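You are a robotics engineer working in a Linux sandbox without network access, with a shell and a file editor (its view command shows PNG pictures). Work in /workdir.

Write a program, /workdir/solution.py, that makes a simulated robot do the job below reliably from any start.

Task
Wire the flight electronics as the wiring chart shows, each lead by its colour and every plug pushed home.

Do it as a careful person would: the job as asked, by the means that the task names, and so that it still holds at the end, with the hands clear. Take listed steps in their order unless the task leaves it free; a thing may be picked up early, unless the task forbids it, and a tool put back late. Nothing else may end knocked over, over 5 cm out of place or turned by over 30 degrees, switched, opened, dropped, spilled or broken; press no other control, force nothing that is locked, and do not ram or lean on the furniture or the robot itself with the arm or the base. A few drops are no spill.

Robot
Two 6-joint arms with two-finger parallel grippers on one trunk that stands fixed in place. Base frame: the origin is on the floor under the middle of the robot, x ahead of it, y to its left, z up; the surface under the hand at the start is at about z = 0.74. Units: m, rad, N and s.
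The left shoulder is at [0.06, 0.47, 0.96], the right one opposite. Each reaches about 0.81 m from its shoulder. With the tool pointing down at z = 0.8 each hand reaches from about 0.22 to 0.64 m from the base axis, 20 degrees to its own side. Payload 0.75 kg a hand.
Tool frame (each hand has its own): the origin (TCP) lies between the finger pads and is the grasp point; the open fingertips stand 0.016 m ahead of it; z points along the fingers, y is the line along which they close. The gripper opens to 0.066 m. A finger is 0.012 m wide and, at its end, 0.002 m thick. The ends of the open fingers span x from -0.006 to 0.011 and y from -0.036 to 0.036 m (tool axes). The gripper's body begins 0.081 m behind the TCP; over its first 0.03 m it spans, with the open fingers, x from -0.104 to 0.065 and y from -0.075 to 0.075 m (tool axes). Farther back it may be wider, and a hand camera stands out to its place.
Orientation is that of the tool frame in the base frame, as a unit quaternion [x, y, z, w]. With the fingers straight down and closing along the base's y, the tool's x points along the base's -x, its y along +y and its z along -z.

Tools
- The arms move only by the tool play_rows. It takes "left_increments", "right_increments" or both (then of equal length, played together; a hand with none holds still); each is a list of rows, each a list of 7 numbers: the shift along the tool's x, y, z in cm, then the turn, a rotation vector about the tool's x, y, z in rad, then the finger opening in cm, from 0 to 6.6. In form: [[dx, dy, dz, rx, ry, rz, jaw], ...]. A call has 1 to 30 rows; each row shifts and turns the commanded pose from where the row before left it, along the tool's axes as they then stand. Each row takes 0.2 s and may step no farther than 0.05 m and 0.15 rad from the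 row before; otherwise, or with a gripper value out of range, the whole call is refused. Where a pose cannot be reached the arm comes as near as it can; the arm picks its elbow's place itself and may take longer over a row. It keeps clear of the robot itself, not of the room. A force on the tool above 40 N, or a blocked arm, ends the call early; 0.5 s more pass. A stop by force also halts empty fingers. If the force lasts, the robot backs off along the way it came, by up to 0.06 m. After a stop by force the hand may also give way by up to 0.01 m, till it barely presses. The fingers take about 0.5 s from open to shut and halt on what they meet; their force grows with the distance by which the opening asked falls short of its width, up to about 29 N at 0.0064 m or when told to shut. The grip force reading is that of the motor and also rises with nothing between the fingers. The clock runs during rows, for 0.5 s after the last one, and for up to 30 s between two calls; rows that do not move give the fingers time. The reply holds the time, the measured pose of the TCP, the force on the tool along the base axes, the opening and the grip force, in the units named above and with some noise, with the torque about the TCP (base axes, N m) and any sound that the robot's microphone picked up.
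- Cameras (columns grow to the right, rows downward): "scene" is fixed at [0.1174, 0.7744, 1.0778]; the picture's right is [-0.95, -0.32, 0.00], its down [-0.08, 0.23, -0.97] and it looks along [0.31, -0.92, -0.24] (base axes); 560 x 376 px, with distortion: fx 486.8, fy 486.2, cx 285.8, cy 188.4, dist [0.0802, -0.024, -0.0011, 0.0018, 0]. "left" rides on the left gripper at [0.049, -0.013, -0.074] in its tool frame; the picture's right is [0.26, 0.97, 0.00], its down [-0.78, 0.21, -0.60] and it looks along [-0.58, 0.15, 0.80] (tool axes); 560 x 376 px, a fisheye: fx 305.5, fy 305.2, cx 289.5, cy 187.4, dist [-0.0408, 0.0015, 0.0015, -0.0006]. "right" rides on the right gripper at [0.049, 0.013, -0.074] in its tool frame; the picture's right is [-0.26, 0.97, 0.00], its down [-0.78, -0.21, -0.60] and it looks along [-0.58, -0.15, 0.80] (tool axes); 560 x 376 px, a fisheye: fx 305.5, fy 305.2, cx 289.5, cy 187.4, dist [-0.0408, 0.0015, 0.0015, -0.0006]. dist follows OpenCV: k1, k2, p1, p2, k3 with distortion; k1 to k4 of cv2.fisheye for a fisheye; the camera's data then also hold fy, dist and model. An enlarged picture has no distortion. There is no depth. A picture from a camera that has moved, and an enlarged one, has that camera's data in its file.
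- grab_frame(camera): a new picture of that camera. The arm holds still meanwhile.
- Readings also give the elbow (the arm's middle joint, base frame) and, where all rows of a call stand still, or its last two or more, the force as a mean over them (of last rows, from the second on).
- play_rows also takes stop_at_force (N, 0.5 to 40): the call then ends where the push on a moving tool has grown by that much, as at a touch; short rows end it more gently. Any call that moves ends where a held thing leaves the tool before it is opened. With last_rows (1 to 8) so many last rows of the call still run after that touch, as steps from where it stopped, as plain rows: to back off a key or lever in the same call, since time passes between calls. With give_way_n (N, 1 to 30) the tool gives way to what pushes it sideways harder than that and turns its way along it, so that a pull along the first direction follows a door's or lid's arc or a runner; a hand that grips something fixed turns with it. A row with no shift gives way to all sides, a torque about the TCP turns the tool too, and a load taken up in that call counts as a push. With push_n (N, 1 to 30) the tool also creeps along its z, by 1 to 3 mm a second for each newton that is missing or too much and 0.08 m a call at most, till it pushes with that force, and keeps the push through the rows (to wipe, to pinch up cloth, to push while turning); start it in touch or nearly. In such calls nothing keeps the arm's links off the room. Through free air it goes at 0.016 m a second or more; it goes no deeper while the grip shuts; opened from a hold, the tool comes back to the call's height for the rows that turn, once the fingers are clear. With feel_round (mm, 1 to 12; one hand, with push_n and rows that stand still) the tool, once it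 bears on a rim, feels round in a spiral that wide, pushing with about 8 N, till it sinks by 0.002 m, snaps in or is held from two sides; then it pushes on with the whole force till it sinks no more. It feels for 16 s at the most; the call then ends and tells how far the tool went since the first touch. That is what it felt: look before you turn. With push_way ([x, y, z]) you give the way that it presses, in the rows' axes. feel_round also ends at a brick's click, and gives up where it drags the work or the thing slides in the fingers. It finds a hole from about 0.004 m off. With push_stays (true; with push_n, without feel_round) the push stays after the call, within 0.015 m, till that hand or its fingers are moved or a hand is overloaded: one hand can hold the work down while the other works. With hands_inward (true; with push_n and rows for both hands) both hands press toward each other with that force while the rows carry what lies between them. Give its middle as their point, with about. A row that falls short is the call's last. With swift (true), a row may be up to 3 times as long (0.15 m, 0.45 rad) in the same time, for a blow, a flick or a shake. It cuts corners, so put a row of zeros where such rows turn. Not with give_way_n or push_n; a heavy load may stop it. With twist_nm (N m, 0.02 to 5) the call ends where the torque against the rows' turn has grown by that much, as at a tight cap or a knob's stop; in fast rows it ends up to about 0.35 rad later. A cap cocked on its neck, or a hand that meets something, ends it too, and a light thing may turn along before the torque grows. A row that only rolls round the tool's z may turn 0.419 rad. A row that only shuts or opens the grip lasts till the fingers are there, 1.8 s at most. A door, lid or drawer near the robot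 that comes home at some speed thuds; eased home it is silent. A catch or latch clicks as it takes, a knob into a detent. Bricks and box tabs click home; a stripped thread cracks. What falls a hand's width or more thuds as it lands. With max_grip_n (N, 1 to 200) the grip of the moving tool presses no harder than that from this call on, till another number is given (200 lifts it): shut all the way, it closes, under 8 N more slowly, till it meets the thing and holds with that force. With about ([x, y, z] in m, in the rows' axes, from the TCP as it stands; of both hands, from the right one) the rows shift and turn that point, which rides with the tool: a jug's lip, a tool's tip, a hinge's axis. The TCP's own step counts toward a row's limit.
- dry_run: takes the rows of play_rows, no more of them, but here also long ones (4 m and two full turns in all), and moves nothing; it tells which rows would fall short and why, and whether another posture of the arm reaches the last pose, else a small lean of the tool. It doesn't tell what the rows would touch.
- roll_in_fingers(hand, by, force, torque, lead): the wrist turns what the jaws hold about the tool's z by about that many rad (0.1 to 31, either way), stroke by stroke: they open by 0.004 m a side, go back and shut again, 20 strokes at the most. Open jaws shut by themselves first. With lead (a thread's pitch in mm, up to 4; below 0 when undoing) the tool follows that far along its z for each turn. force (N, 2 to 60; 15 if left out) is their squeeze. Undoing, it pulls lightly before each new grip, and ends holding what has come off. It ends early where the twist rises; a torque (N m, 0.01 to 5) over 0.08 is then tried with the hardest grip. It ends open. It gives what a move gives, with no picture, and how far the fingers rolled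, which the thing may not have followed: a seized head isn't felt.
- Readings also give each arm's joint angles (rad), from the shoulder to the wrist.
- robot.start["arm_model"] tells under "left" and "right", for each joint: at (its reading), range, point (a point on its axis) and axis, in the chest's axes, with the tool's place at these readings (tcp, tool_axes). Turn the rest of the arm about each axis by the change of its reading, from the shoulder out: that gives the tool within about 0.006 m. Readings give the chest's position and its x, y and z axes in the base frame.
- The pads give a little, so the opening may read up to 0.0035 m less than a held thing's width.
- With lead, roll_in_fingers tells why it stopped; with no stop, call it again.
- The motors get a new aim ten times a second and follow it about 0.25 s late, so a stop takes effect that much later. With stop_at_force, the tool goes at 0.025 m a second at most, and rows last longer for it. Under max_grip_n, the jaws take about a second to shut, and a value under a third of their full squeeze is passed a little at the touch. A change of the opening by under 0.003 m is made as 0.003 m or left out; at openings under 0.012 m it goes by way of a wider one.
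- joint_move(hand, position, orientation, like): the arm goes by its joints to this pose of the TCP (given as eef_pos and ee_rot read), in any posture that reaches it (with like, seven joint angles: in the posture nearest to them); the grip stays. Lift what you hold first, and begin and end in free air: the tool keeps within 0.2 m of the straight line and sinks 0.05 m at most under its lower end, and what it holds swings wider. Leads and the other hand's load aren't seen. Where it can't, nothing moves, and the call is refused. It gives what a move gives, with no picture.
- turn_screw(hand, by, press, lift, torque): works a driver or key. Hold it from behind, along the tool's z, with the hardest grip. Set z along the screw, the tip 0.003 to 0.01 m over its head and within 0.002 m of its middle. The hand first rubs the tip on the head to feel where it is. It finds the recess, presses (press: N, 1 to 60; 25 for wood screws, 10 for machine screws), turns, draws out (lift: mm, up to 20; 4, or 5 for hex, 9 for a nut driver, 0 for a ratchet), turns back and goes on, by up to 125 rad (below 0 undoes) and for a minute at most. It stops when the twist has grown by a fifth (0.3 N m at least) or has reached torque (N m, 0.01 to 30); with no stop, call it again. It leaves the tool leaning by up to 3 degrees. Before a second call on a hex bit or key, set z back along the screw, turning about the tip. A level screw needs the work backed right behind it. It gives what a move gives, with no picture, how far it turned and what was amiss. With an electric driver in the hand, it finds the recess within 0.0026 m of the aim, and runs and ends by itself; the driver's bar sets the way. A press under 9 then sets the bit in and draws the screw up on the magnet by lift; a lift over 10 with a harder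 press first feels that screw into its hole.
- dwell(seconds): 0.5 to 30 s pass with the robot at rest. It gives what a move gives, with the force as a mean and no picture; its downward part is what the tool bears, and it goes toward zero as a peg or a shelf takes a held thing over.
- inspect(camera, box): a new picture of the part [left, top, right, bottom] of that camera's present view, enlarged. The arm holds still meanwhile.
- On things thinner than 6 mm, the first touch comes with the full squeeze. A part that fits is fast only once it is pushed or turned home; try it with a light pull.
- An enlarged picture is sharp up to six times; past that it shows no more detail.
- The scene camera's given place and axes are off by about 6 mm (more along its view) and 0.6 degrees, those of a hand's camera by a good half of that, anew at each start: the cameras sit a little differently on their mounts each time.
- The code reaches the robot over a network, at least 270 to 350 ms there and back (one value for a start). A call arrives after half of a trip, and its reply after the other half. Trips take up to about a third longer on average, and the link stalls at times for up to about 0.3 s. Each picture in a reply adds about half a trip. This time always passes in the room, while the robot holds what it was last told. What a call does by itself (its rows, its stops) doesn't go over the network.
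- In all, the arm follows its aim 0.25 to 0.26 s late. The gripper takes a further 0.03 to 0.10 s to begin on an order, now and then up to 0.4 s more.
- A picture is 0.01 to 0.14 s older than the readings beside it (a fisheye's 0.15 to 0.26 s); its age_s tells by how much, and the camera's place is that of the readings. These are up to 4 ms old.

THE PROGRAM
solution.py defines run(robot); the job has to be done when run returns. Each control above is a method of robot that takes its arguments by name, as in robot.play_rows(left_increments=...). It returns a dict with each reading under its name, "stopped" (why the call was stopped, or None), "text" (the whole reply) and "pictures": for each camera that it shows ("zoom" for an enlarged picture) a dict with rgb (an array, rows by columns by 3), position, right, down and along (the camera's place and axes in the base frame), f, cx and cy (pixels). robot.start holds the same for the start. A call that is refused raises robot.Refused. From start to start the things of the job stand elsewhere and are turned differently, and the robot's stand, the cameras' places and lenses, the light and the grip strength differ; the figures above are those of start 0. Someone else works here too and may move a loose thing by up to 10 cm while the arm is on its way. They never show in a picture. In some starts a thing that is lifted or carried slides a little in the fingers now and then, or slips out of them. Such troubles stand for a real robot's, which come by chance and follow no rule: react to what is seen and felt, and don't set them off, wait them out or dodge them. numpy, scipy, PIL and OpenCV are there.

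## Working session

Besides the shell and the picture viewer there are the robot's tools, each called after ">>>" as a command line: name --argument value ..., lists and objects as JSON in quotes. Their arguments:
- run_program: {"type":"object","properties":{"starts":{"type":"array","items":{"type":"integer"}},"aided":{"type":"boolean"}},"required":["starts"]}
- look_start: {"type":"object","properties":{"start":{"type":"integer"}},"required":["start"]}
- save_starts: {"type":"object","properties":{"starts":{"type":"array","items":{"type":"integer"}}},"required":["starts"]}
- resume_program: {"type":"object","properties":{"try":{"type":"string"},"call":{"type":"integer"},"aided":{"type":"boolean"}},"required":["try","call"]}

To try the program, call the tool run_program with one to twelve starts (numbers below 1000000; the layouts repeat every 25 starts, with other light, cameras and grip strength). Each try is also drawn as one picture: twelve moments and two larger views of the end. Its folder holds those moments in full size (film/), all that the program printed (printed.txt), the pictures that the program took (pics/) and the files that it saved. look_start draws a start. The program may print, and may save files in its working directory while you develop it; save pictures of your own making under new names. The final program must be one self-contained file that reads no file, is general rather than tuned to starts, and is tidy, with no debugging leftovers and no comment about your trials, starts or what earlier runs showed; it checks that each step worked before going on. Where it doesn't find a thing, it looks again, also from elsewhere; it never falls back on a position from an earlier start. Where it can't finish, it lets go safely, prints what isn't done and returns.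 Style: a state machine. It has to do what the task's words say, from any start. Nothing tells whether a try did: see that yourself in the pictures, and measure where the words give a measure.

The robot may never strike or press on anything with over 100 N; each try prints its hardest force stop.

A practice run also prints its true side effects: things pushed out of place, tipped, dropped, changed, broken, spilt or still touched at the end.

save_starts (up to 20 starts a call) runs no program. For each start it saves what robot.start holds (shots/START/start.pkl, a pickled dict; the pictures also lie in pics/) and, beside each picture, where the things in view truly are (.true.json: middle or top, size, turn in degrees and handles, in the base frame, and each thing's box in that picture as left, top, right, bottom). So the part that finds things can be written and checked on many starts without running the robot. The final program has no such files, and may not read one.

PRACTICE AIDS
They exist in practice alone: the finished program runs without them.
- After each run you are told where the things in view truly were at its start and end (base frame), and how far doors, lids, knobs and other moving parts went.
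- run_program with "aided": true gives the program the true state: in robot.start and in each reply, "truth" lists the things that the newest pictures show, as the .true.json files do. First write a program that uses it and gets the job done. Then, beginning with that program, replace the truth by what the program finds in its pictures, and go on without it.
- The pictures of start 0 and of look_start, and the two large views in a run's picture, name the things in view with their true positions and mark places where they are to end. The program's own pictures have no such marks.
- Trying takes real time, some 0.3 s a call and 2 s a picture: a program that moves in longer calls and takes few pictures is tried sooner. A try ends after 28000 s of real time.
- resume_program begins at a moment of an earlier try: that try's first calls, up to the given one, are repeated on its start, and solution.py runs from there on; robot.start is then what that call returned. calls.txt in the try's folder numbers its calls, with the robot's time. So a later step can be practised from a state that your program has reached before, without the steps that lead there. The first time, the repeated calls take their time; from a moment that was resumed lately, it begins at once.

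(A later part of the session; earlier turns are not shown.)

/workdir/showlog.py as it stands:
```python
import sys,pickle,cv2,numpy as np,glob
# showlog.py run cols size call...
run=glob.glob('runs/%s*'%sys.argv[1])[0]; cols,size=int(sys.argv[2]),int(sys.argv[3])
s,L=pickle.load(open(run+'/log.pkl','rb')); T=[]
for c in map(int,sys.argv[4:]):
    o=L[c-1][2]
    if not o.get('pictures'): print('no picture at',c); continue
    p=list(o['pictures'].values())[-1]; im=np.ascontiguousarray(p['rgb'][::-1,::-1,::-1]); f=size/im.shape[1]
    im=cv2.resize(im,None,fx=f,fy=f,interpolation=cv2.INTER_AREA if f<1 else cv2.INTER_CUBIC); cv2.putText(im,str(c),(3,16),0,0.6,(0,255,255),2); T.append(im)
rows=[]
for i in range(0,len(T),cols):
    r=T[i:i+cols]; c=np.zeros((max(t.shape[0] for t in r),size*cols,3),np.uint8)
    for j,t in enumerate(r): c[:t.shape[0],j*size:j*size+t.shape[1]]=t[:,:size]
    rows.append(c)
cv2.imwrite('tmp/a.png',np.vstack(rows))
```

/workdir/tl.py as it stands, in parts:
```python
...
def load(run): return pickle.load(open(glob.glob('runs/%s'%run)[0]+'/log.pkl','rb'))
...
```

```bash
cd /workdir && cat src/j_job.py
```

```text
# ---------------------------------------------------------------------------------------------
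# The job: a state machine. Each state is a method that returns the next one.
# ---------------------------------------------------------------------------------------------

SURVEY = (("right", -0.2), ("right", -0.42), ("left", 0.0), ("left", 0.2))
PARKING = {"left": (0.34, 0.3, 0.93), "right": (0.34, -0.44, 0.93)}
SEARCH_GRID = [np.array([x, y, 0]) for x in (-0.07, -0.2) for y in np.arange(-0.5, 0.34, 0.09)]
LOOKING_OFFSET = np.array([-0.035, 0, 0.05])  # of the tool from its hold on a plug that is in
HOME_GAP = 1.0 * MM     # a plug that seems to stand out farther than this is pushed again
LATCHED_GAP = 2.2 * MM  # one that stands out less than this is past its socket's catch
MAT_TOUCH = 8.5         # N of upward force that tell that the fingers have come down on something
POKES_PER_GRASP = 4
MOST_MISHAPS = 20


def search_bench(picture):
    """The best fix of a picture over all the places where the row of units may stand."""
    doubt = spread([0.03, 0.03, 0.006], 3 * DEG)
    return max((locate(picture, inverse(pose([x, y, 0.737])) @ picture.read, doubt, 0.035)
                for x in np.arange(0.47, 0.63, 0.03) for y in np.arange(-0.12, 0.1, 0.035)),
               key=lambda fix: fix.support * fix.is_sound)


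def bench_from(sightings):
    """The bench's pose in the base frame, from pairs of a camera's read pose and its fix."""
    def residuals(bench):
        return np.concatenate([step_between(read, bench @ camera) / np.repeat([0.005, 2.5 * DEG], 3)
                               for read, camera in sightings])

    guess = pose(np.mean([read[:3, 3] - camera[:3, 3] for read, camera in sightings], axis=0))
    return fit_pose(residuals, guess, guess, spread(0.1, [0.001, 0.001, 0.2]), 4.0)[0]


def plug_in_socket(picture, shape, port):
    """The pose of such a plug in this port, or None if the picture shows none."""
    def fit(out, pitch=0, yaw=0):
        guess = at_socket(port) @ pose((shape.nose - out) / 2 * EX, turn([0, pitch, yaw]))
        doubt = spread([2 * MM, 0.5 * MM, 0.5 * MM + out / 8], 1.5 * DEG + 5 * out + np.hypot(pitch, yaw) / 4)
        return fit_plug(picture, shape, picture.camera, guess @ pose(-(shape.nose + out) / 2 * EX), doubt, 2 * MM)

    plug, match = max(map(fit, (0, 4 * MM, 8 * MM)), key=lambda found: found[1])
    if match < 0.6:
        leans = itertools.product(np.array([-14, 0, 14]) * DEG, repeat=2)
        askew = max((fit(3 * MM, *lean) for lean in leans), key=lambda found: found[1])
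        plug, match = askew if askew[1] > match + 0.15 else (plug, match)
    note("gap", port.name, np.array([-1000 * plug[0, 3], 10 * match]), step_between(at_socket(port), plug))
    return plug if match > 0.4 else None


class Job:
    def __init__(self, robot):
        self.robot = robot
        self.hands = {side: Hand(robot, side) for side in ("right", "left")}
        self.hand = self.hands["left"]
        self.leads = [Lead(colour) for colour in WIRING]
        self.lead_at = {port: lead for lead in self.leads for port in lead.ports}
        self.leeway = {}         # by port, how far out its plug may seem and still count as home
        self.proud = {}          # ports whose plug is in but not home, with its pose
        self.unchecked = set()   # ports to look at before going on
        self.searched = []       # where the mat was looked at since a plug was last moved
        self.is_reviewed = self.is_lost = False
        self.mishaps = 0
        # The step in hand: a plug, the port it is for, and the spot where it is to lie if it does not go in now.
        self.lead = self.number = self.plug = self.port = self.wanted = self.spot = None
        self.view = self.lie = self.rooms = self.grasp = self.held = self.centred = None
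        self.pokes = self.replans = 0

    def run(self):
        state = self.survey
        while state is not None:
            note("STATE", state.__name__)
            try:
                state = state()
            except (Halted, self.robot.Refused, np.linalg.LinAlgError, cv2.error, ValueError):
                note("MISHAP", traceback.format_exc()[-300:].replace("\n", " / "))
                self.mishaps += 1
                state = self.recover if self.mishaps < MOST_MISHAPS and self.hand.bench is not None else self.finish

    # ----- helpers

    def filled_ports(self):
        return [port for lead in self.leads for port in lead.filled]

    def use(self, hand):
        """Makes this hand the working one and gets the other out of its way."""
        for other in self.hands.values():
            if other is not hand and not other.is_parked:
                self.park(other)
        self.hand = hand

    def park(self, hand):
        hand.go(shifted(hand.tool, max(0.0, 0.86 - hand.tool[2, 3]) * EZ),
                pose(PARKING[hand.side], tool_axes(0, 5 * DEG)), stride=0.04)
        hand.is_parked = True

    def travel(self, *places):
        """Takes the empty hand through these places, over everything that lies on the way there."""
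        here = self.hand.place()
        ends = [shifted(end, max(0.0, TRAVEL_HEIGHT - end[2, 3]) * EZ) for end in (here, places[0])]
        is_near = np.linalg.norm((here - places[0])[:2, 3]) < 0.03
        self.hand.move(*([] if is_near else ends), *places, stride=0.035)

    def look_at_mat(self, point):
        """Looks down at a point of the mat and records the plugs in sight. Returns whether a hand got there."""
        self.searched.append(point)
        point = np.clip(point, [-0.27, MAT_ENDS[0] + 0.115, 0], [-0.03, MAT_ENDS[1], 0.005])
        aim = point if self.port is None else (2 * point + self.port.place) / 3
        for hand in sorted(self.hands.values(), key=lambda hand: abs(apply(hand.bench, aim)[1] - hand.pivots[0, 1])
                           - 0.1 * (hand is self.hand)):
            place = viewing_place(hand, point, self.filled_ports())
            if place is not None:
                self.use(hand)
                hand.jaw = OPEN
                self.travel(place)
                self.view = hand.photograph()
                hand.orient(self.view)
                self.record_plugs(self.view)
                return True
        return False

    def record_plugs(self, picture):
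        for port in self.filled_ports():
            hide_plug(picture, SHAPES[port.kind], inverse(picture.camera) @ at_socket(port), 0.002)
        for lead in self.leads:
            lead.record(picture)
        note("lying", {lead.colour: [(*np.round(1000 * middle_of(plug)[:2]).astype(int).tolist(), round(heading(plug[:3, 0]) / DEG)) for plug in lead.loose] for lead in self.leads if lead.loose})

    def examine(self, port):
        """Looks from just above whether the plug of this port is in, and whether it is home."""
        hand, lead = self.hand, self.lead_at[port]
        picture = hand.photograph(apply(inverse(hand.place()), port.place + [[0, 0, 0.03], [-0.055, 0, -0.005]]))
        fingers = picture.hidden
        hide_plug(picture, lead.shape, inverse(hand.camera()) @ at_socket(port), 0)
        hand.orient(picture)
        picture.hidden = fingers
        plug = plug_in_socket(picture, lead.shape, port)
        self.unchecked.discard(port)
        self.proud.pop(port, None)
        lead.filled = [other for other in lead.filled if other is not port] + [port] * (plug is not None)
        del lead.loose[2 - len(lead.filled):]
        leeway = self.leeway.pop(port, HOME_GAP)
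        if plug is None:
            self.unchecked.add(port)
            lead.last_place = middle_of(at_socket(port))
        elif -plug[0, 3] > leeway:
            self.proud[port] = plug
        else:
            self.leeway[port] = np.clip(HOME_GAP - plug[0, 3], HOME_GAP, leeway)

    def grasp_in_socket(self, port, plug):
        others = [other for other in self.filled_ports() if other is not port]
        return choose_grasp(self.hands.values(), SHAPES[port.kind], plug, [at_socket(port)], ALL_CLEAR,
                            PLUGGING_PITCHES, others, is_on_mat=False)

    def grasp_to_plug_in(self, plug, rooms):
        return choose_grasp(self.hands.values(), self.lead.shape, plug, way_in(self.port), rooms,
                            PLUGGING_PITCHES, self.filled_ports())

    def spots(self, picture, toll):
        """Yields a few good spots for the plug from which it can go to its port."""
        shoulder = min((apply(inverse(hand.bench), hand.pivots[0]) for hand in self.hands.values()),
                       key=lambda place: abs(place[1] - self.port.place[1]))
        tried = []
        for cost, spot in free_spots(picture, self.leads, self.lead, self.number, self.port, self.wanted, shoulder, toll):
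            if len(tried) < 16 and all(distance(spot, other) > 0.012 + 0.002 * len(tried) for other in tried):
                tried.append(spot)
                if self.wanted is not None or self.grasp_to_plug_in(spot, ALL_CLEAR) is not None:
                    note("spot", spot[:2, 3] * 1000, "%.2f" % cost)
                    yield spot

    def is_hemmed_in(self):
        """Whether the fingers would pinch a cord, or the plug would take one along to its socket."""
        is_hooked = self.spot is None and is_covered(self.lie, self.rooms, self.grasp.station)
        return is_hooked or self.grasp.spare < LEAST_SPARE

    def way_to_lay(self):
        """A grasp and a better spot for the plug, or None. From under a cord it must not drag that cord along."""
        plug, lie, makeshift = self.plug, self.lie, None
        for spot in self.spots(self.view, 1.5 if self.grasp is None else 6):
            if np.abs(step_between(plug, spot) / [0.012, 0.012, 1, 1, 1, 0.25]).max() < 1:
                if self.wanted is not None or self.grasp is not None:
                    break
                continue
            free = {station: room for station, room in self.rooms.items()
                    if not is_covered(lie, self.rooms) or is_way_free(self.view, lie, plug, spot, station)}
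            for rooms in [free] + [self.rooms] * (makeshift is None):
                grasp = choose_grasp(self.hands.values(), lie, plug, [lifted(spot), spot], rooms,
                                     MOVING_PITCHES, self.filled_ports())
                if grasp is not None and rooms is free and (grasp.spare > LEAST_SPARE or len(free) == len(self.rooms)):
                    return grasp, spot
            makeshift = makeshift or grasp and (grasp, spot)
        return makeshift

    def way_to_tip(self):
        """A grasp on the boot of a plug that lies on its edge, and the pose from which it will fall flat.

        The cord's twist may undo that, so it is tried to either side in turn, and then after laying the plug elsewhere.
        """
        rooms = {BOOT_STATION: self.rooms[BOOT_STATION]}
        for back in (0, 0.03, 0.06, 0.1) if self.lead.tippings % 3 < 2 else ():
            first, last = (-1) ** self.lead.tippings * TIPPING_ROLLS
            place = apply(self.plug, -back * EX)
            spot = pose([*place[:2], self.plug[2, 3]], turn(heading(self.plug[:3, 0]) * EZ) @ turn((last - first) * EX))
            grasp = choose_grasp(self.hands.values(), self.lie, self.plug, [spot], rooms, MOVING_PITCHES,
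                                 self.filled_ports(), first)
            if grasp is not None:
                return grasp, spot
        return None, None

    def tip(self):
        """The held plug's tip from the middle of the socket's mouth: (depth, left, up) and its turn."""
        return step_between(pose(self.port.place), self.hand.place() @ self.held @ pose(self.lead.shape.nose * EX))

    def holding(self, plug):
        """The tool's place at which the held plug has this pose."""
        return plug @ inverse(self.held)

    def holds_plug(self):
        """Whether the fingers are shut on the plug alone. To be laid aside, it may be held less neatly."""
        if self.hand.jaw > 0:
            return False
        excess = self.hand.width + PAD_GIVE - self.grasp.width
        return abs(excess) < 1.1 * MM if self.spot is None else self.hand.width > MM and abs(excess) < 6 * MM

    def sight(self, is_first=False):
        """Measures the held plug and the socket in one picture. Returns whether each was found."""
        hand, shape = self.hand, self.lead.shape
        label = apply(inverse(hand.place()), self.port.place + [0, 0, 0.026])
        picture = hand.photograph([label, apply(self.held, np.array([shape.back, 0, -0.003]))])
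        pad = apply(self.held, -self.grasp.station * EX)

        def fit(pivot, slide, slack, reach):
            guess = pose(pad + slide * EZ, turn(pivot * EY)) @ pose(-pad) @ self.held
            doubt = slack ** 2 * spread([2.5 * MM, 0.7 * MM, 2.5 * MM], [1.5 * DEG, 6 * DEG, 1.5 * DEG])
            return fit_plug(picture, shape, hand.true_mount, guess, doubt, reach, 1)

        held, match = fit(0, 0, 1, 3 * MM) if is_first else fit(0, 0, 0.25, 0.9 * MM)
        if match < 0.68:
            guesses = itertools.product(np.array([0, -12, 12, -25, 25]) * DEG, np.array([0, -4, 4]) * MM)
            best = max((fit(pivot, slide, 1, 2.5 * MM) for pivot, slide in guesses), key=lambda found: found[1])
            if best[1] > match + 0.05:
                held, match = best
        if match > 0.5:
            self.held = held
        hide_plug(picture, shape, inverse(hand.true_mount) @ self.held, 0.8 * MM)
        fix = hand.orient(picture)
        note("held", self.held, "%.2f" % match, "tip", self.tip())
        return match > 0.5, fix.is_sound

    def press(self, force):
        """Pushes the held plug straight ahead from where it has got to.

        The plug can swivel between the pads, so the arm has to be steered to keep them at the socket's height.
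        """
        hand = self.hand
        tool, aim = self.centred
        ahead = hand.bench[:3, 0] @ (hand.tool - tool)[:3, 3]
        rise = apply(hand.place() @ self.held, -self.grasp.station * EX)[2] - SOCKET_HEIGHT
        rise = np.clip(rise, -2 * MM, 2 * MM) * (force > 5)
        self.centred[1] = aim = shifted(aim, -0.25 * rise * EZ)
        hand.press(shifted(aim, ahead * hand.bench[:3, 0] - 2.2 * rise * EZ), force, self.held[:3, 3])
        note("push", force, self.tip(), hand.force, "rise %.1f" % (1000 * rise))

    def heard(self, *sounds):
        """Whether one of these sounds came since this was last asked."""
        is_heard = any(sound in sounds for hand in self.hands.values() for sound in hand.sounds)
        for hand in self.hands.values():
            hand.sounds = [sound for sound in hand.sounds if sound not in sounds]
        return is_heard

    # ----- states that look and decide

    def survey(self):
        """Finds the row of units by its labels, how far each hand's readings are off, and the plugs."""
        shots, self.is_lost = [], False
        for back, pitch in ((0.0, 5 * DEG), (0.05, 15 * DEG)):
            for side, y in SURVEY:
< truncated lines 278-367 >
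...ies + 1, lead.shifts + (self.wanted is not None)
        lead.last_place, self.replans = middle_of(plug), 0
        is_seen = self.look_at_mat(middle_of(plug))
        self.number = number = lead.nearest(plug)
        if number is None:
            return self.choose
        match = 0
        if is_seen:
            fingers = self.view.hidden
            hide_other_leads(self.view, lead.colour, 2)
            doubt = spread([4 * MM, 4 * MM, MM], [DEG, DEG, 8 * DEG]) + np.diag(np.diag(self.view.doubt))
            plug, match, self.lie = fit_either_way(self.view, lead.shape, lead.loose[number], doubt, 4 * MM)
            self.view.hidden = fingers
            self.rooms = free_room(self.view, self.lie, plug)
        note("found", plug, "edge" * bool(is_seen and self.lie.is_on_edge), "%.2f" % match)
        if match < 0.35:
            del lead.loose[number]
            return self.choose
        lead.loose[number] = pose([*plug[:2, 3], lead.shape.height / 2], turn(heading(plug[:3, 0]) * EZ))
        self.plug = plug
        return self.plan

    def plan(self):
        """Chooses a grasp that serves for plugging in, or else one for laying the plug better."""
        self.plug = pose([*self.plug[:2, 3], self.lie.height / 2], squared(self.plug)[:3, :3])
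        self.grasp = self.spot = None
        note("rooms", np.ravel(list(self.rooms.values())) * 1000)
        if self.lie.is_on_edge:
            self.grasp, self.spot = self.way_to_tip()
        elif self.wanted is None:
            self.grasp = self.grasp_to_plug_in(self.plug, {at: self.rooms[at] for at in PLUGGING_STATIONS})
        if self.grasp is None or self.is_hemmed_in() and self.lead.shifts < 2 * SHIFTS_PER_LEAD:
            self.grasp, self.spot = self.way_to_lay() or (self.grasp, self.spot)
        if self.grasp is None:
            return self.choose
        note("grasp", self.grasp.hand.side, "pitch %d station %d opening %.1f aside %.1f spare %.1f" % (round(self.grasp.pitch / DEG), round(self.grasp.station / MM), self.grasp.opening / MM, self.grasp.aside / MM, self.grasp.spare / MM), "relay" if self.spot is not None else "", "roll %d" % round(self.grasp.roll / DEG), "covered" * is_covered(self.lie, self.rooms))
        return self.hover

    # ----- states that take a plug and move it

    def picture_of_plug(self, margin):
        corners = [[x, y, 0] for x in (margin, self.lead.shape.back - margin) for y in (-margin, margin)]
        picture = self.hand.photograph(apply(inverse(self.hand.place()) @ self.plug, np.array(corners)))
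        picture.camera = self.hand.camera()
        return picture

    def hover(self):
        """Looks at the plug from high above its grasp, since the arm's readings err anew in each posture."""
        grasp, hand = self.grasp, self.grasp.hand
        self.use(hand)
        hand.jaw = 0.05
        self.travel(*(raised(grasp.place(self.plug), height) for height in (0.075, 0.055)))
        picture = self.picture_of_plug(0.028)
        hand.orient(picture)
        yaws = heading(self.plug[:3, 0]) + np.arange(-15, 16, 5) * DEG
        found = spot_plugs(picture, self.lie, middle_of(self.plug), 0.028, yaws, 0.3)
        fingers = picture.hidden
        hide_other_leads(picture, self.lead.colour, 3)
        doubt = spread([4 * MM, 4 * MM, 4 * MM], [2 * DEG, 2 * DEG, 6 * DEG])
        fits = [fit_either_way(picture, self.lie, plug, doubt, 3.5 * MM) for _, plug in found]
        plug, match, lie = max(fits, key=lambda fit: fit[1] - 10 * distance(fit[0], self.plug), default=(None, 0, None))
        note("hover", plug, "edge" * bool(lie and lie.is_on_edge), "%.2f" % match)
        if match < 0.45:
            return self.choose
        picture.hidden = fingers
        rooms, was_hemmed_in = free_room(picture, lie, plug), self.is_hemmed_in()
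        self.plug, self.lie, self.replans = plug, lie, self.replans + 1
        if lie is grasp.shape:
            rooms = {station: np.minimum(room, self.rooms[station]) for station, room in rooms.items()}
        self.rooms = rooms
        note("rooms", np.ravel(list(self.rooms.values())) * 1000)
        self.grasp = Grasp(hand, lie, grasp.pitch, grasp.roll, grasp.station, rooms[grasp.station])
        is_worse = self.is_hemmed_in() and (not was_hemmed_in or self.grasp.spare < grasp.spare - 2 * MM)
        return self.plan if (is_worse or lie is not grasp.shape) and self.replans < 4 else self.take

    def retake(self):
        """Chooses a grasp on a plug that stands in its socket but is not home."""
        self.port = next(port for port in self.proud if self.lead_at[port].tries < TRIES_PER_LEAD)
        self.lead, self.plug, self.is_reviewed = self.lead_at[self.port], self.proud[self.port], False
        self.lead.tries += 1
        self.grasp = self.grasp_in_socket(self.port, self.plug)
        note("=====", self.lead.colour, self.port.name, "(retake)")
        if self.grasp is None:
            return self.choose
        self.use(self.grasp.hand)
        return self.take

    def take(self):
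        """Looks once more from close above the plug, goes down and shuts the fingers on it."""
        grasp, hand, colour = self.grasp, self.hand, self.lead.colour
        is_in = self.port in self.proud
        hand.jaw = grasp.opening
        for _ in range(3):
            self.travel(*(raised(grasp.place(self.plug), height) for height in (0.04, 0.03, 0.022)))
            if is_in:
                self.examine(self.port)
                plug, is_sure = self.proud.get(self.port), True
            else:
                picture = self.picture_of_plug(0.012)
                hide_other_leads(picture, colour, 4)
                plug, match = fit_lying(picture, grasp.shape, self.plug, spread(2.5 * MM, 2.5 * DEG), 3 * MM)
                note("close", plug, "%.2f" % match)
                plug, is_sure = plug if match > 0.45 else None, abs(plug[2, 3] - self.plug[2, 3]) < 3.5 * MM
            if plug is None:
                return self.rise
            self.plug = plug
            miss = step_between(raised(grasp.place(plug), 0.022), hand.place())
            if is_sure and np.linalg.norm(miss[:2]) < 0.007 and abs(miss[5]) < 4 * DEG:
                break
        place = grasp.place(self.plug)
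        above = raised(place, 0.014)
        hand.shift(((above - hand.place())[:3, 3], 2), ((place - above)[:3, 3], 3))
        miss = step_between(place, hand.place())
        note("descended", miss)
        if miss[2] > 1.3 * MM and hand.force[2] < MAT_TOUCH:
            hand.shift((-miss[:3], 1))
        if hand.force[2] > MAT_TOUCH:
            hand.relax()
            if step_between(place, hand.place())[2] > 5 * MM:
                return self.rise
        hand.grip(0.0)
        self.searched = []
        miss = step_between(place, hand.place())
        note("gripped", miss, "width %.1f" % (1000 * hand.width))
        if not self.holds_plug():
            return self.let_go
        self.held = shifted(grasp.held(self.plug), -(place[:3, :3].T @ miss[:3]) * [1, 0, 1])
        self.plug = hand.place() @ self.held
        return self.lean if is_in else self.carry if self.spot is None else self.lay

    def lay(self):
        """Lays the held plug at its spot. One that is tipped over or may be under a cord is kept low on the way."""
        lead, spot = self.lead, shifted(self.spot, (self.plug[2, 3] - self.lie.height / 2 + MM) * EZ)
        is_low = self.grasp.roll or self.grasp.spare < 0 or is_covered(self.lie, self.rooms)
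        height = (0.012 if is_low else CARRY_HEIGHT - self.spot[2, 3]) * EZ
        way = [shifted(self.plug, 0.008 * EZ), shifted(self.plug, height), shifted(spot, height),
               shifted(spot, 0.008 * EZ), spot]
        lead.shifts, lead.tippings = lead.shifts + (self.wanted is None), lead.tippings + self.lie.is_on_edge
        self.hand.move(*map(self.holding, way), stride=0.015)
        lead.loose[self.number], lead.last_place = squared(self.spot), middle_of(self.spot)
        return self.let_go

    def carry(self):
        """Brings the plug before its socket and measures how it lies in the fingers."""
        way = [shifted(self.plug, 0.012 * EZ), lifted(self.plug)] + way_in(self.port)[:2]
        self.hand.move(*map(self.holding, way), stride=0.018)
        note("carried", "width %.1f" % (1000 * self.hand.width))
        if not self.holds_plug():
            return self.let_go
        self.pokes = 0
        return self.align if self.sight(is_first=True)[0] else self.put_back

    def put_back(self):
        """Draws the held plug away from the units and lays it on the mat, to be taken anew."""
        lead, here = self.lead, self.hand.place() @ self.held
        back = shifted(here, min(0.0, -0.04 - here[0, 3]) * EX)
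        lead.loose[self.number] = pose([-0.1, here[1, 3], lead.shape.height / 2])
        self.spot = next(self.spots(None, 3), lead.loose[self.number])
        spot = shifted(self.spot, 0.003 * EZ)
        way = [back, pose([*back[:2, 3], CARRY_HEIGHT], back[:3, :3]), lifted(spot), shifted(spot, 0.01 * EZ), spot]
        self.hand.move(*map(self.holding, way), stride=0.015)
        lead.loose[self.number], lead.last_place = self.spot, middle_of(self.spot)
        return self.let_go

    def let_go(self):
        """Opens the fingers a little."""
        self.held = None
        self.hand.grip(max(self.hand.width + 0.008, self.grasp.opening))
        return self.rise

    def rise(self):
        """Draws the empty hand back along its fingers, clear of the leads."""
        place = self.hand.place()
        if place[2, 3] < 0.07:
            self.hand.move(raised(place, 0.07 - place[2, 3]), stride=0.015)
        return self.choose

    def recover(self):
        """After a move that ended early: sets down what is still held, and looks anew."""
        if self.hand.jaw > 0:
            return self.rise
        if self.port in self.proud or self.held is not None and self.spot is None and self.tip()[0] > 2 * MM:
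            return self.release
        if self.held is not None and self.holds_plug() and self.spot is None:
            return self.put_back
        self.lead.last_place = self.hand.place()[:3, 3]
        return self.let_go

    # ----- states that plug in

    def align(self):
        """Comes straight at the socket from behind and stops a little short, in line with it."""
        hand = self.hand
        for _ in range(3):
            way = [self.holding(at_socket(self.port, depth)) for depth in (-0.028, -0.013, -0.011, None)]
            if hand.ease(way) < -0.3 or strikes(shifted(way[-1], -0.008 * EX), hand.width, []):
                return self.put_back
            hand.move(*way[:-1], stride=0.007)
            if not self.holds_plug():
                return self.recover
            is_plug_seen, is_socket_seen = self.sight()
            tip, is_seen = self.tip(), is_plug_seen and is_socket_seen
            is_square = np.linalg.norm(tip[3 + self.lead.shape.is_round:]) < 2.5 * DEG
            if is_seen and is_square and np.linalg.norm(tip[1:3]) < 3 * MM:
                return self.probe
        self.is_lost = not is_socket_seen
        return self.probe if is_seen else self.put_back

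    def probe(self):
        """Sets the tip on the socket's lead-in and looks whether a light push has centred it there."""
        hand, tip = self.hand, self.tip()
        hand.shift((np.r_[-tip[0] - 0.004, -tip[1:3]], 3))
        tip = self.tip()
        note("near", tip)
        self.centred = [shifted(frame, -hand.bench[:3, 1:3] @ tip[1:3]) for frame in (hand.tool, hand.aim)]
        hand.shift((np.r_[0.001, -0.7 * tip[1:3]], 1), ((-0.0007 - tip[0]) * EX, 5))
        note("poke", self.tip(), hand.force)
        self.pokes += 1
        self.heard("snap", "click")
        self.press(5)
        if not self.holds_plug():
            return self.recover
        self.sight()
        tip = self.tip()
        return self.push if tip[0] > -1.5 * MM and abs(tip[1]) < 1.4 * MM and abs(tip[2]) < 1.2 * MM else self.withdraw

    def withdraw(self):
        """Takes the push off a plug that has not gone in."""
        self.hand.relax()
        note("missed")
        return self.align if self.pokes < POKES_PER_GRASP else self.put_back

    def lean(self):
        """Takes up the joints' play against a plug that was taken anew in its socket."""
        hand = self.hand
        self.heard("snap", "click")
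        self.sight(is_first=True)
        here, aim = hand.tool, hand.aim
        hand.follow([shifted(here, 0.0012 * hand.bench[:3, 0])])
        self.centred = [shifted(here, 0.0012 * hand.bench[:3, 0]), hand.aim]
        note("leant", self.tip(), (hand.aim - aim)[:3, 3] * 1000)
        return self.push

    def push(self):
        """Pushes harder step by step till the plug snaps home, or till the arm or the grip can give no more."""
        hand, is_retaken = self.hand, self.port in self.proud
        is_latched = is_retaken and -self.proud[self.port][0, 3] < LATCHED_GAP
        is_firm = apply(inverse(self.held), FINGERTIP)[2] < 0
        note("firm", "%.1f" % (-1000 * apply(inverse(self.held), FINGERTIP)[2]))
        try:
            for force in range(7, 16 if is_latched or not is_firm else 32 if is_retaken else 28, 2):
                if "snap" in hand.sounds or "click" in hand.sounds or np.linalg.norm(hand.force) > 36.5:
                    break
                if force > 17 and self.tip()[0] < 2.3 * MM and not is_retaken:
                    return self.withdraw
                self.press(force)
        except Halted:
            pass
        hand.relax()
        has_snapped = self.heard("snap", "click")
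        if is_retaken and (has_snapped or is_latched):
            self.leeway[self.port] = LATCHED_GAP
        return self.release if has_snapped or is_retaken or self.tip()[0] > 2.3 * MM else self.withdraw

    def release(self):
        """Lets go of a plug that is in, rises, and looks whether it is home."""
        hand, lead = self.hand, self.lead
        if self.port not in self.proud:
            del lead.loose[self.number]
        self.held = None
        self.unchecked.add(self.port)
        hand.grip(lead.shape.width + 0.011)
        place = hand.place()
        hand.move(raised(place, 0.03), shifted(place, LOOKING_OFFSET), stride=0.015)
        hand.grip(0.045)
        self.examine(self.port)
        return self.choose

    def finish(self):
        """Takes both hands clear and tells what is not done."""
        for hand in self.hands.values():
            try:
                if hand.jaw == 0:
                    hand.grip(hand.width + 0.01)
                self.park(hand)
            except (Halted, self.robot.Refused):
                print(f"The {hand.side} hand could not be parked.")
        for port, lead in self.lead_at.items():
            if port not in lead.filled or port in self.proud:
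                print(f"Not done: the {lead.colour} lead is not home in {port.name}.")
        return None


def run(robot):
    Job(robot).run()
```

```bash
cd /workdir && sed -n 274,370p src/j_job.py; python3 showlog.py 028_start7 3 520 19 21 23 
```

```text
        """Finds the row of units by its labels, how far each hand's readings are off, and the plugs."""
        shots, self.is_lost = [], False
        for back, pitch in ((0.0, 5 * DEG), (0.05, 15 * DEG)):
            for side, y in SURVEY:
                hand = self.hands[side]
                hand.jaw, hand.is_parked = OPEN, False
                hand.go(pose([0.345 - back, y, 0.92], tool_axes(0, pitch)), stride=0.04)
                wide = hand.photograph()
                hand.calibrate(wide)
                close = hand.photograph([[-0.012, -0.038, 0.016], [-0.012, 0.038, 0.016], [-0.07, 0, 0.016]])
                shots.append((hand, wide, close, search_bench(close)))
                note("survey", side, "%.2f %.2f" % (shots[-1][3].support, shots[-1][3].quality), hand.true_mount)
            good = [(hand, close, fix) for hand, _, close, fix in shots if fix.is_sound and fix.support > 1.6]
            if len({hand for hand, _, _ in good}) == 2:
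                break
        if not good:
            print("The row of units was not found.")
            return self.finish
        bench = bench_from([(close.read, fix.camera) for _, close, fix in good])
        note("bench", bench)
        for hand in self.hands.values():
            readings = hand.tool, hand.joints
            hand.set_bench(bench)
            for close, fix in [shot[1:] for shot in good if shot[0] is hand]:
                hand.read_from(close)
                hand.adopt(fix)
            for wide, close in [shot[1:3] for shot in shots if shot[0] is hand]:
                hand.read_from(close)
                hand.orient(close)
                wide.camera = close.camera
                self.record_plugs(wide)
            hand.tool, hand.joints = readings
        return self.choose

    def choose(self):
        """Decides what to do next."""
        self.port = self.wanted = self.spot = None
        if self.is_lost:
            self.park(self.hand)
            return self.survey
        if self.heard("pop"):
            self.unchecked.update(self.filled_ports())
        if self.unchecked:
            return self.review
        if any(self.lead_at[port].tries < TRIES_PER_LEAD for port in self.proud):
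            return self.retake
        if any(lead.has_lost_plug() for lead in self.leads):
            return self.search
        plug, self.wanted = next_step(self.leads, self.filled_ports())
        if plug is not None:
            self.lead, self.number, self.port, self.is_reviewed = plug.lead, plug.number, plug.port, False
            note("=====", self.lead.colour, self.port.name, "(aside)" * (self.wanted is not None))
            return self.find
        if self.is_reviewed:
            return self.finish
        self.is_reviewed = True
        self.unchecked.update(PORTS.values())
        return self.review

    def review(self):
        """Goes to the nearest socket that wants checking and examines it."""
        port = min(self.unchecked, key=lambda port: abs(port.place[1] - self.hand.place()[1, 3]))
        self.unchecked.discard(port)
        grasp = self.grasp_in_socket(port, at_socket(port))
        if grasp is not None:
            self.use(grasp.hand)
            self.hand.jaw = 0.045
            place = shifted(grasp.place(at_socket(port)), LOOKING_OFFSET)
            for nearer in (0, 0.015):
                self.travel(shifted(place, -nearer * EZ))
                self.examine(port)
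                if port in self.filled_ports() and port not in self.proud:
                    break
        self.unchecked.discard(port)
        return self.choose

    def search(self):
        """Looks for a plug that is not accounted for, first round where it was last seen."""
        lead = next(lead for lead in self.leads if lead.has_lost_plug())
        offset = 0.045 * (lead.tries // 4 % 2) * EY
        points = [point for point in [lead.last_place * [1, 1, 0]] + [point + offset for point in SEARCH_GRID]
                  if all(np.linalg.norm(point - other) > 0.04 for other in self.searched)]
        if points:
            self.look_at_mat(min(points, key=lambda point: np.linalg.norm(point - lead.last_place)))
        else:
            lead.tries, self.searched = lead.tries + 4, []
            self.unchecked.update(lead.ports)
        return self.choose

    def find(self):
        """Looks at the chosen plug from above."""
        lead = self.lead
        plug = lead.loose[self.number]
        lead.tries, lead.shifts = lead.tries + 1, lead.shifts + (self.wanted is not None)
        lead.last_place, self.replans = middle_of(plug), 0
        is_seen = self.look_at_mat(middle_of(plug))
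        self.number = number = lead.nearest(plug)
```

View /workdir/tmp/a.png

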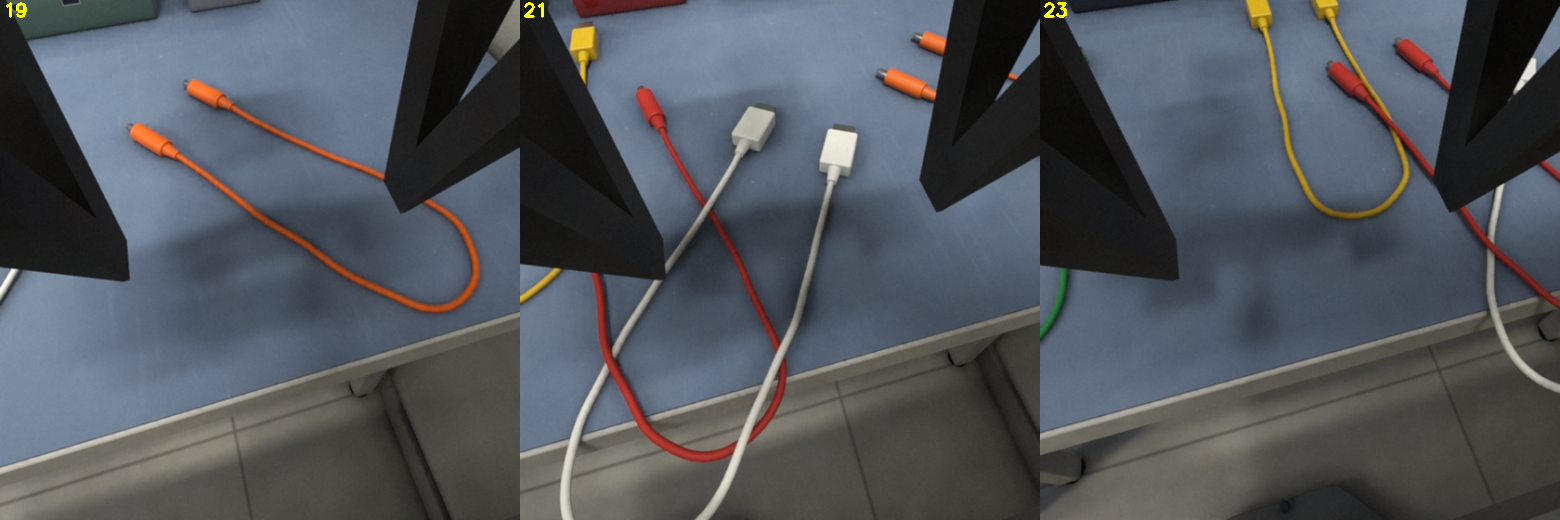

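```bash
cd /workdir && sed -i "s#run=glob.glob('runs/%s\*'%sys.argv\[1\])\[0\]#run=sorted(glob.glob('runs/%s*'%sys.argv[1]),key=len)[0]#" showlog.py && for r in 1 2 10 22 12 18 23; do echo $r $(grep LOOP runs/028_start$r/trace.txt | tr '\n' ' '); done; python3 - <<'E'
import pickle,cv2,numpy as np
def get(run,y):
    calls={l.split()[2]:int(l.split()[0]) for l in open(f'runs/028_start{run}/trace.txt') if 'LOOP' in l}
    s,L=pickle.load(open(f'runs/028_start{run}/log.pkl','rb'))
    o=L[calls[y]-1][2]; p=list(o['pictures'].values())[-1]
    im=np.ascontiguousarray(p['rgb'][::-1,::-1,::-1]); cv2.putText(im,f'{run} {y}',(3,16),0,0.6,(0,255,255),2); return im
T=[get(7,'-0.24'),get(1,'-0.24'),get(1,'-0.06'),get(2,'-0.06'),get(10,'-0.4'),get(10,'0.17')]
cv2.imwrite('tmp/a.png',np.vstack([np.hstack(T[:3]),np.hstack(T[3:])]))
E
```

```text
1 19 LOOP -0.4 21 LOOP -0.24 23 LOOP -0.06 26 LOOP 0.04 28 LOOP 0.17
2 19 LOOP -0.4 21 LOOP -0.24 23 LOOP -0.06 26 LOOP 0.04 28 LOOP 0.17
10 19 LOOP -0.4 21 LOOP -0.24 23 LOOP -0.06 26 LOOP 0.04 28 LOOP 0.17
22 19 LOOP -0.4 21 LOOP -0.24 23 LOOP -0.06 26 LOOP 0.04 28 LOOP 0.17
12 19 LOOP -0.4 21 LOOP -0.24 23 LOOP -0.06 26 LOOP 0.04 28 LOOP 0.17
18 19 LOOP -0.4 21 LOOP -0.24 23 LOOP -0.06 26 LOOP 0.04 28 LOOP 0.17
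23 19 LOOP -0.4 21 LOOP -0.24 23 LOOP -0.06 26 LOOP 0.04 28 LOOP 0.17
```

View /workdir/tmp/a.png

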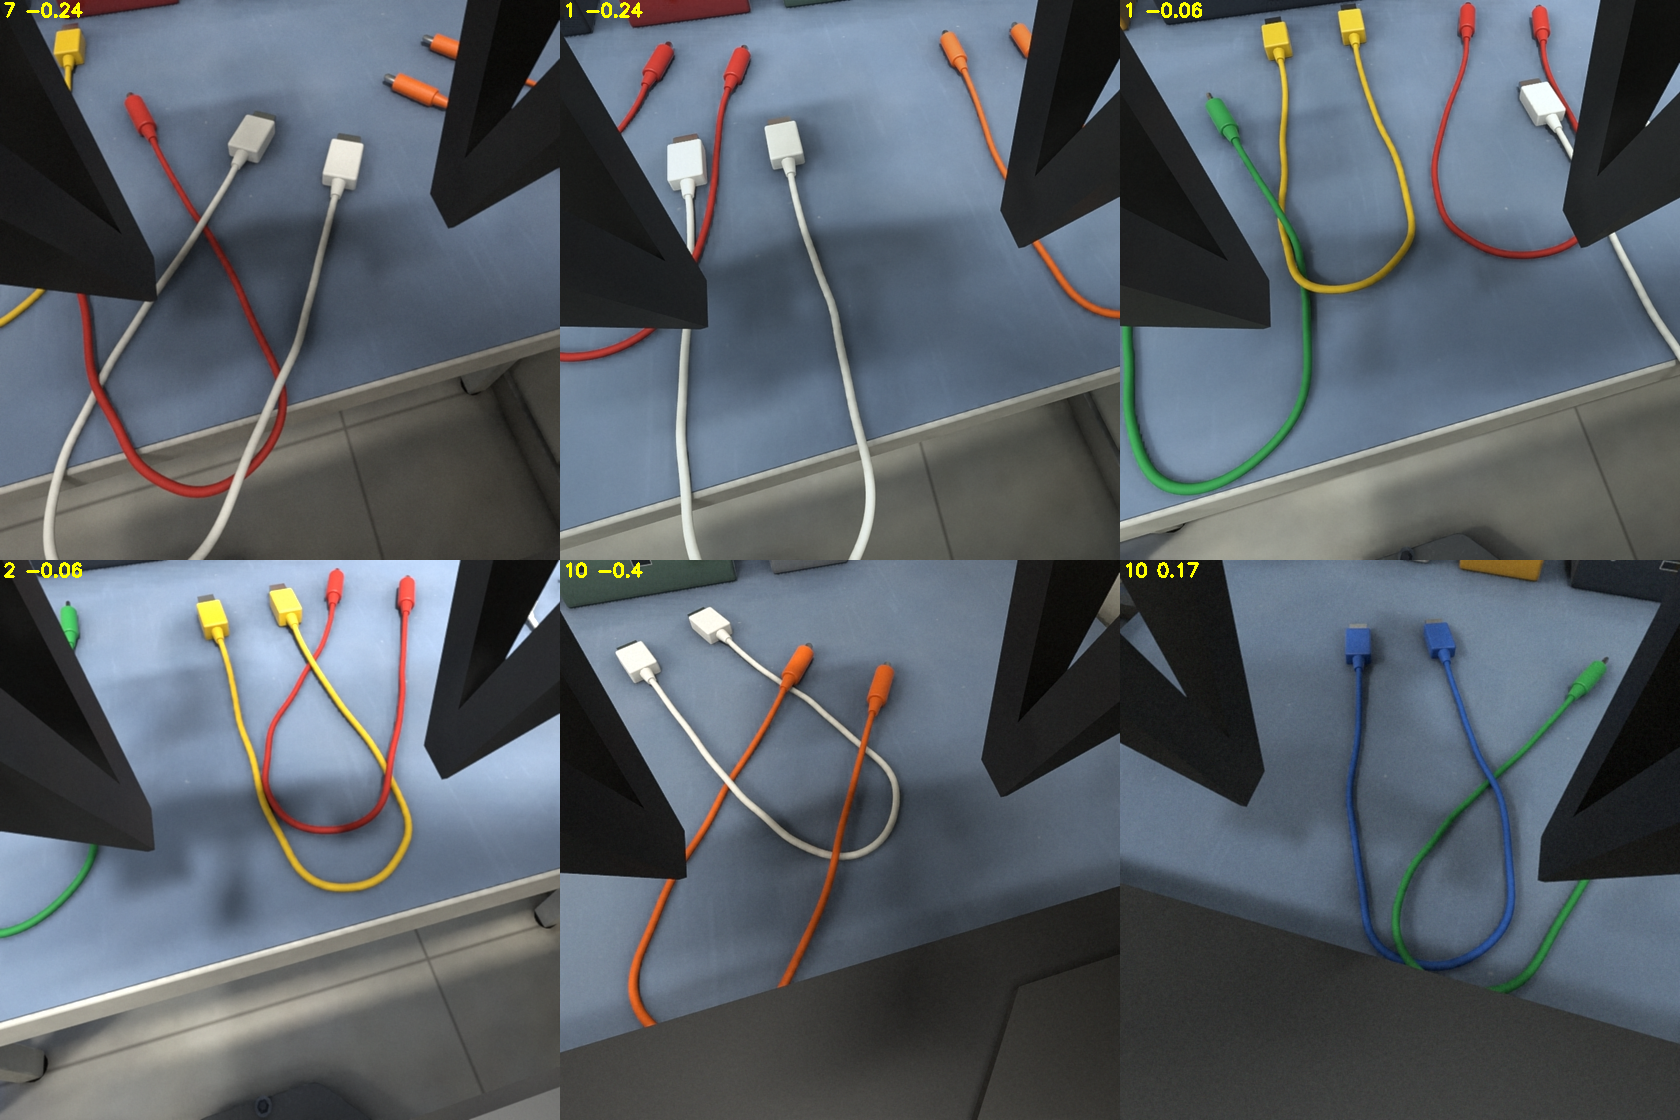

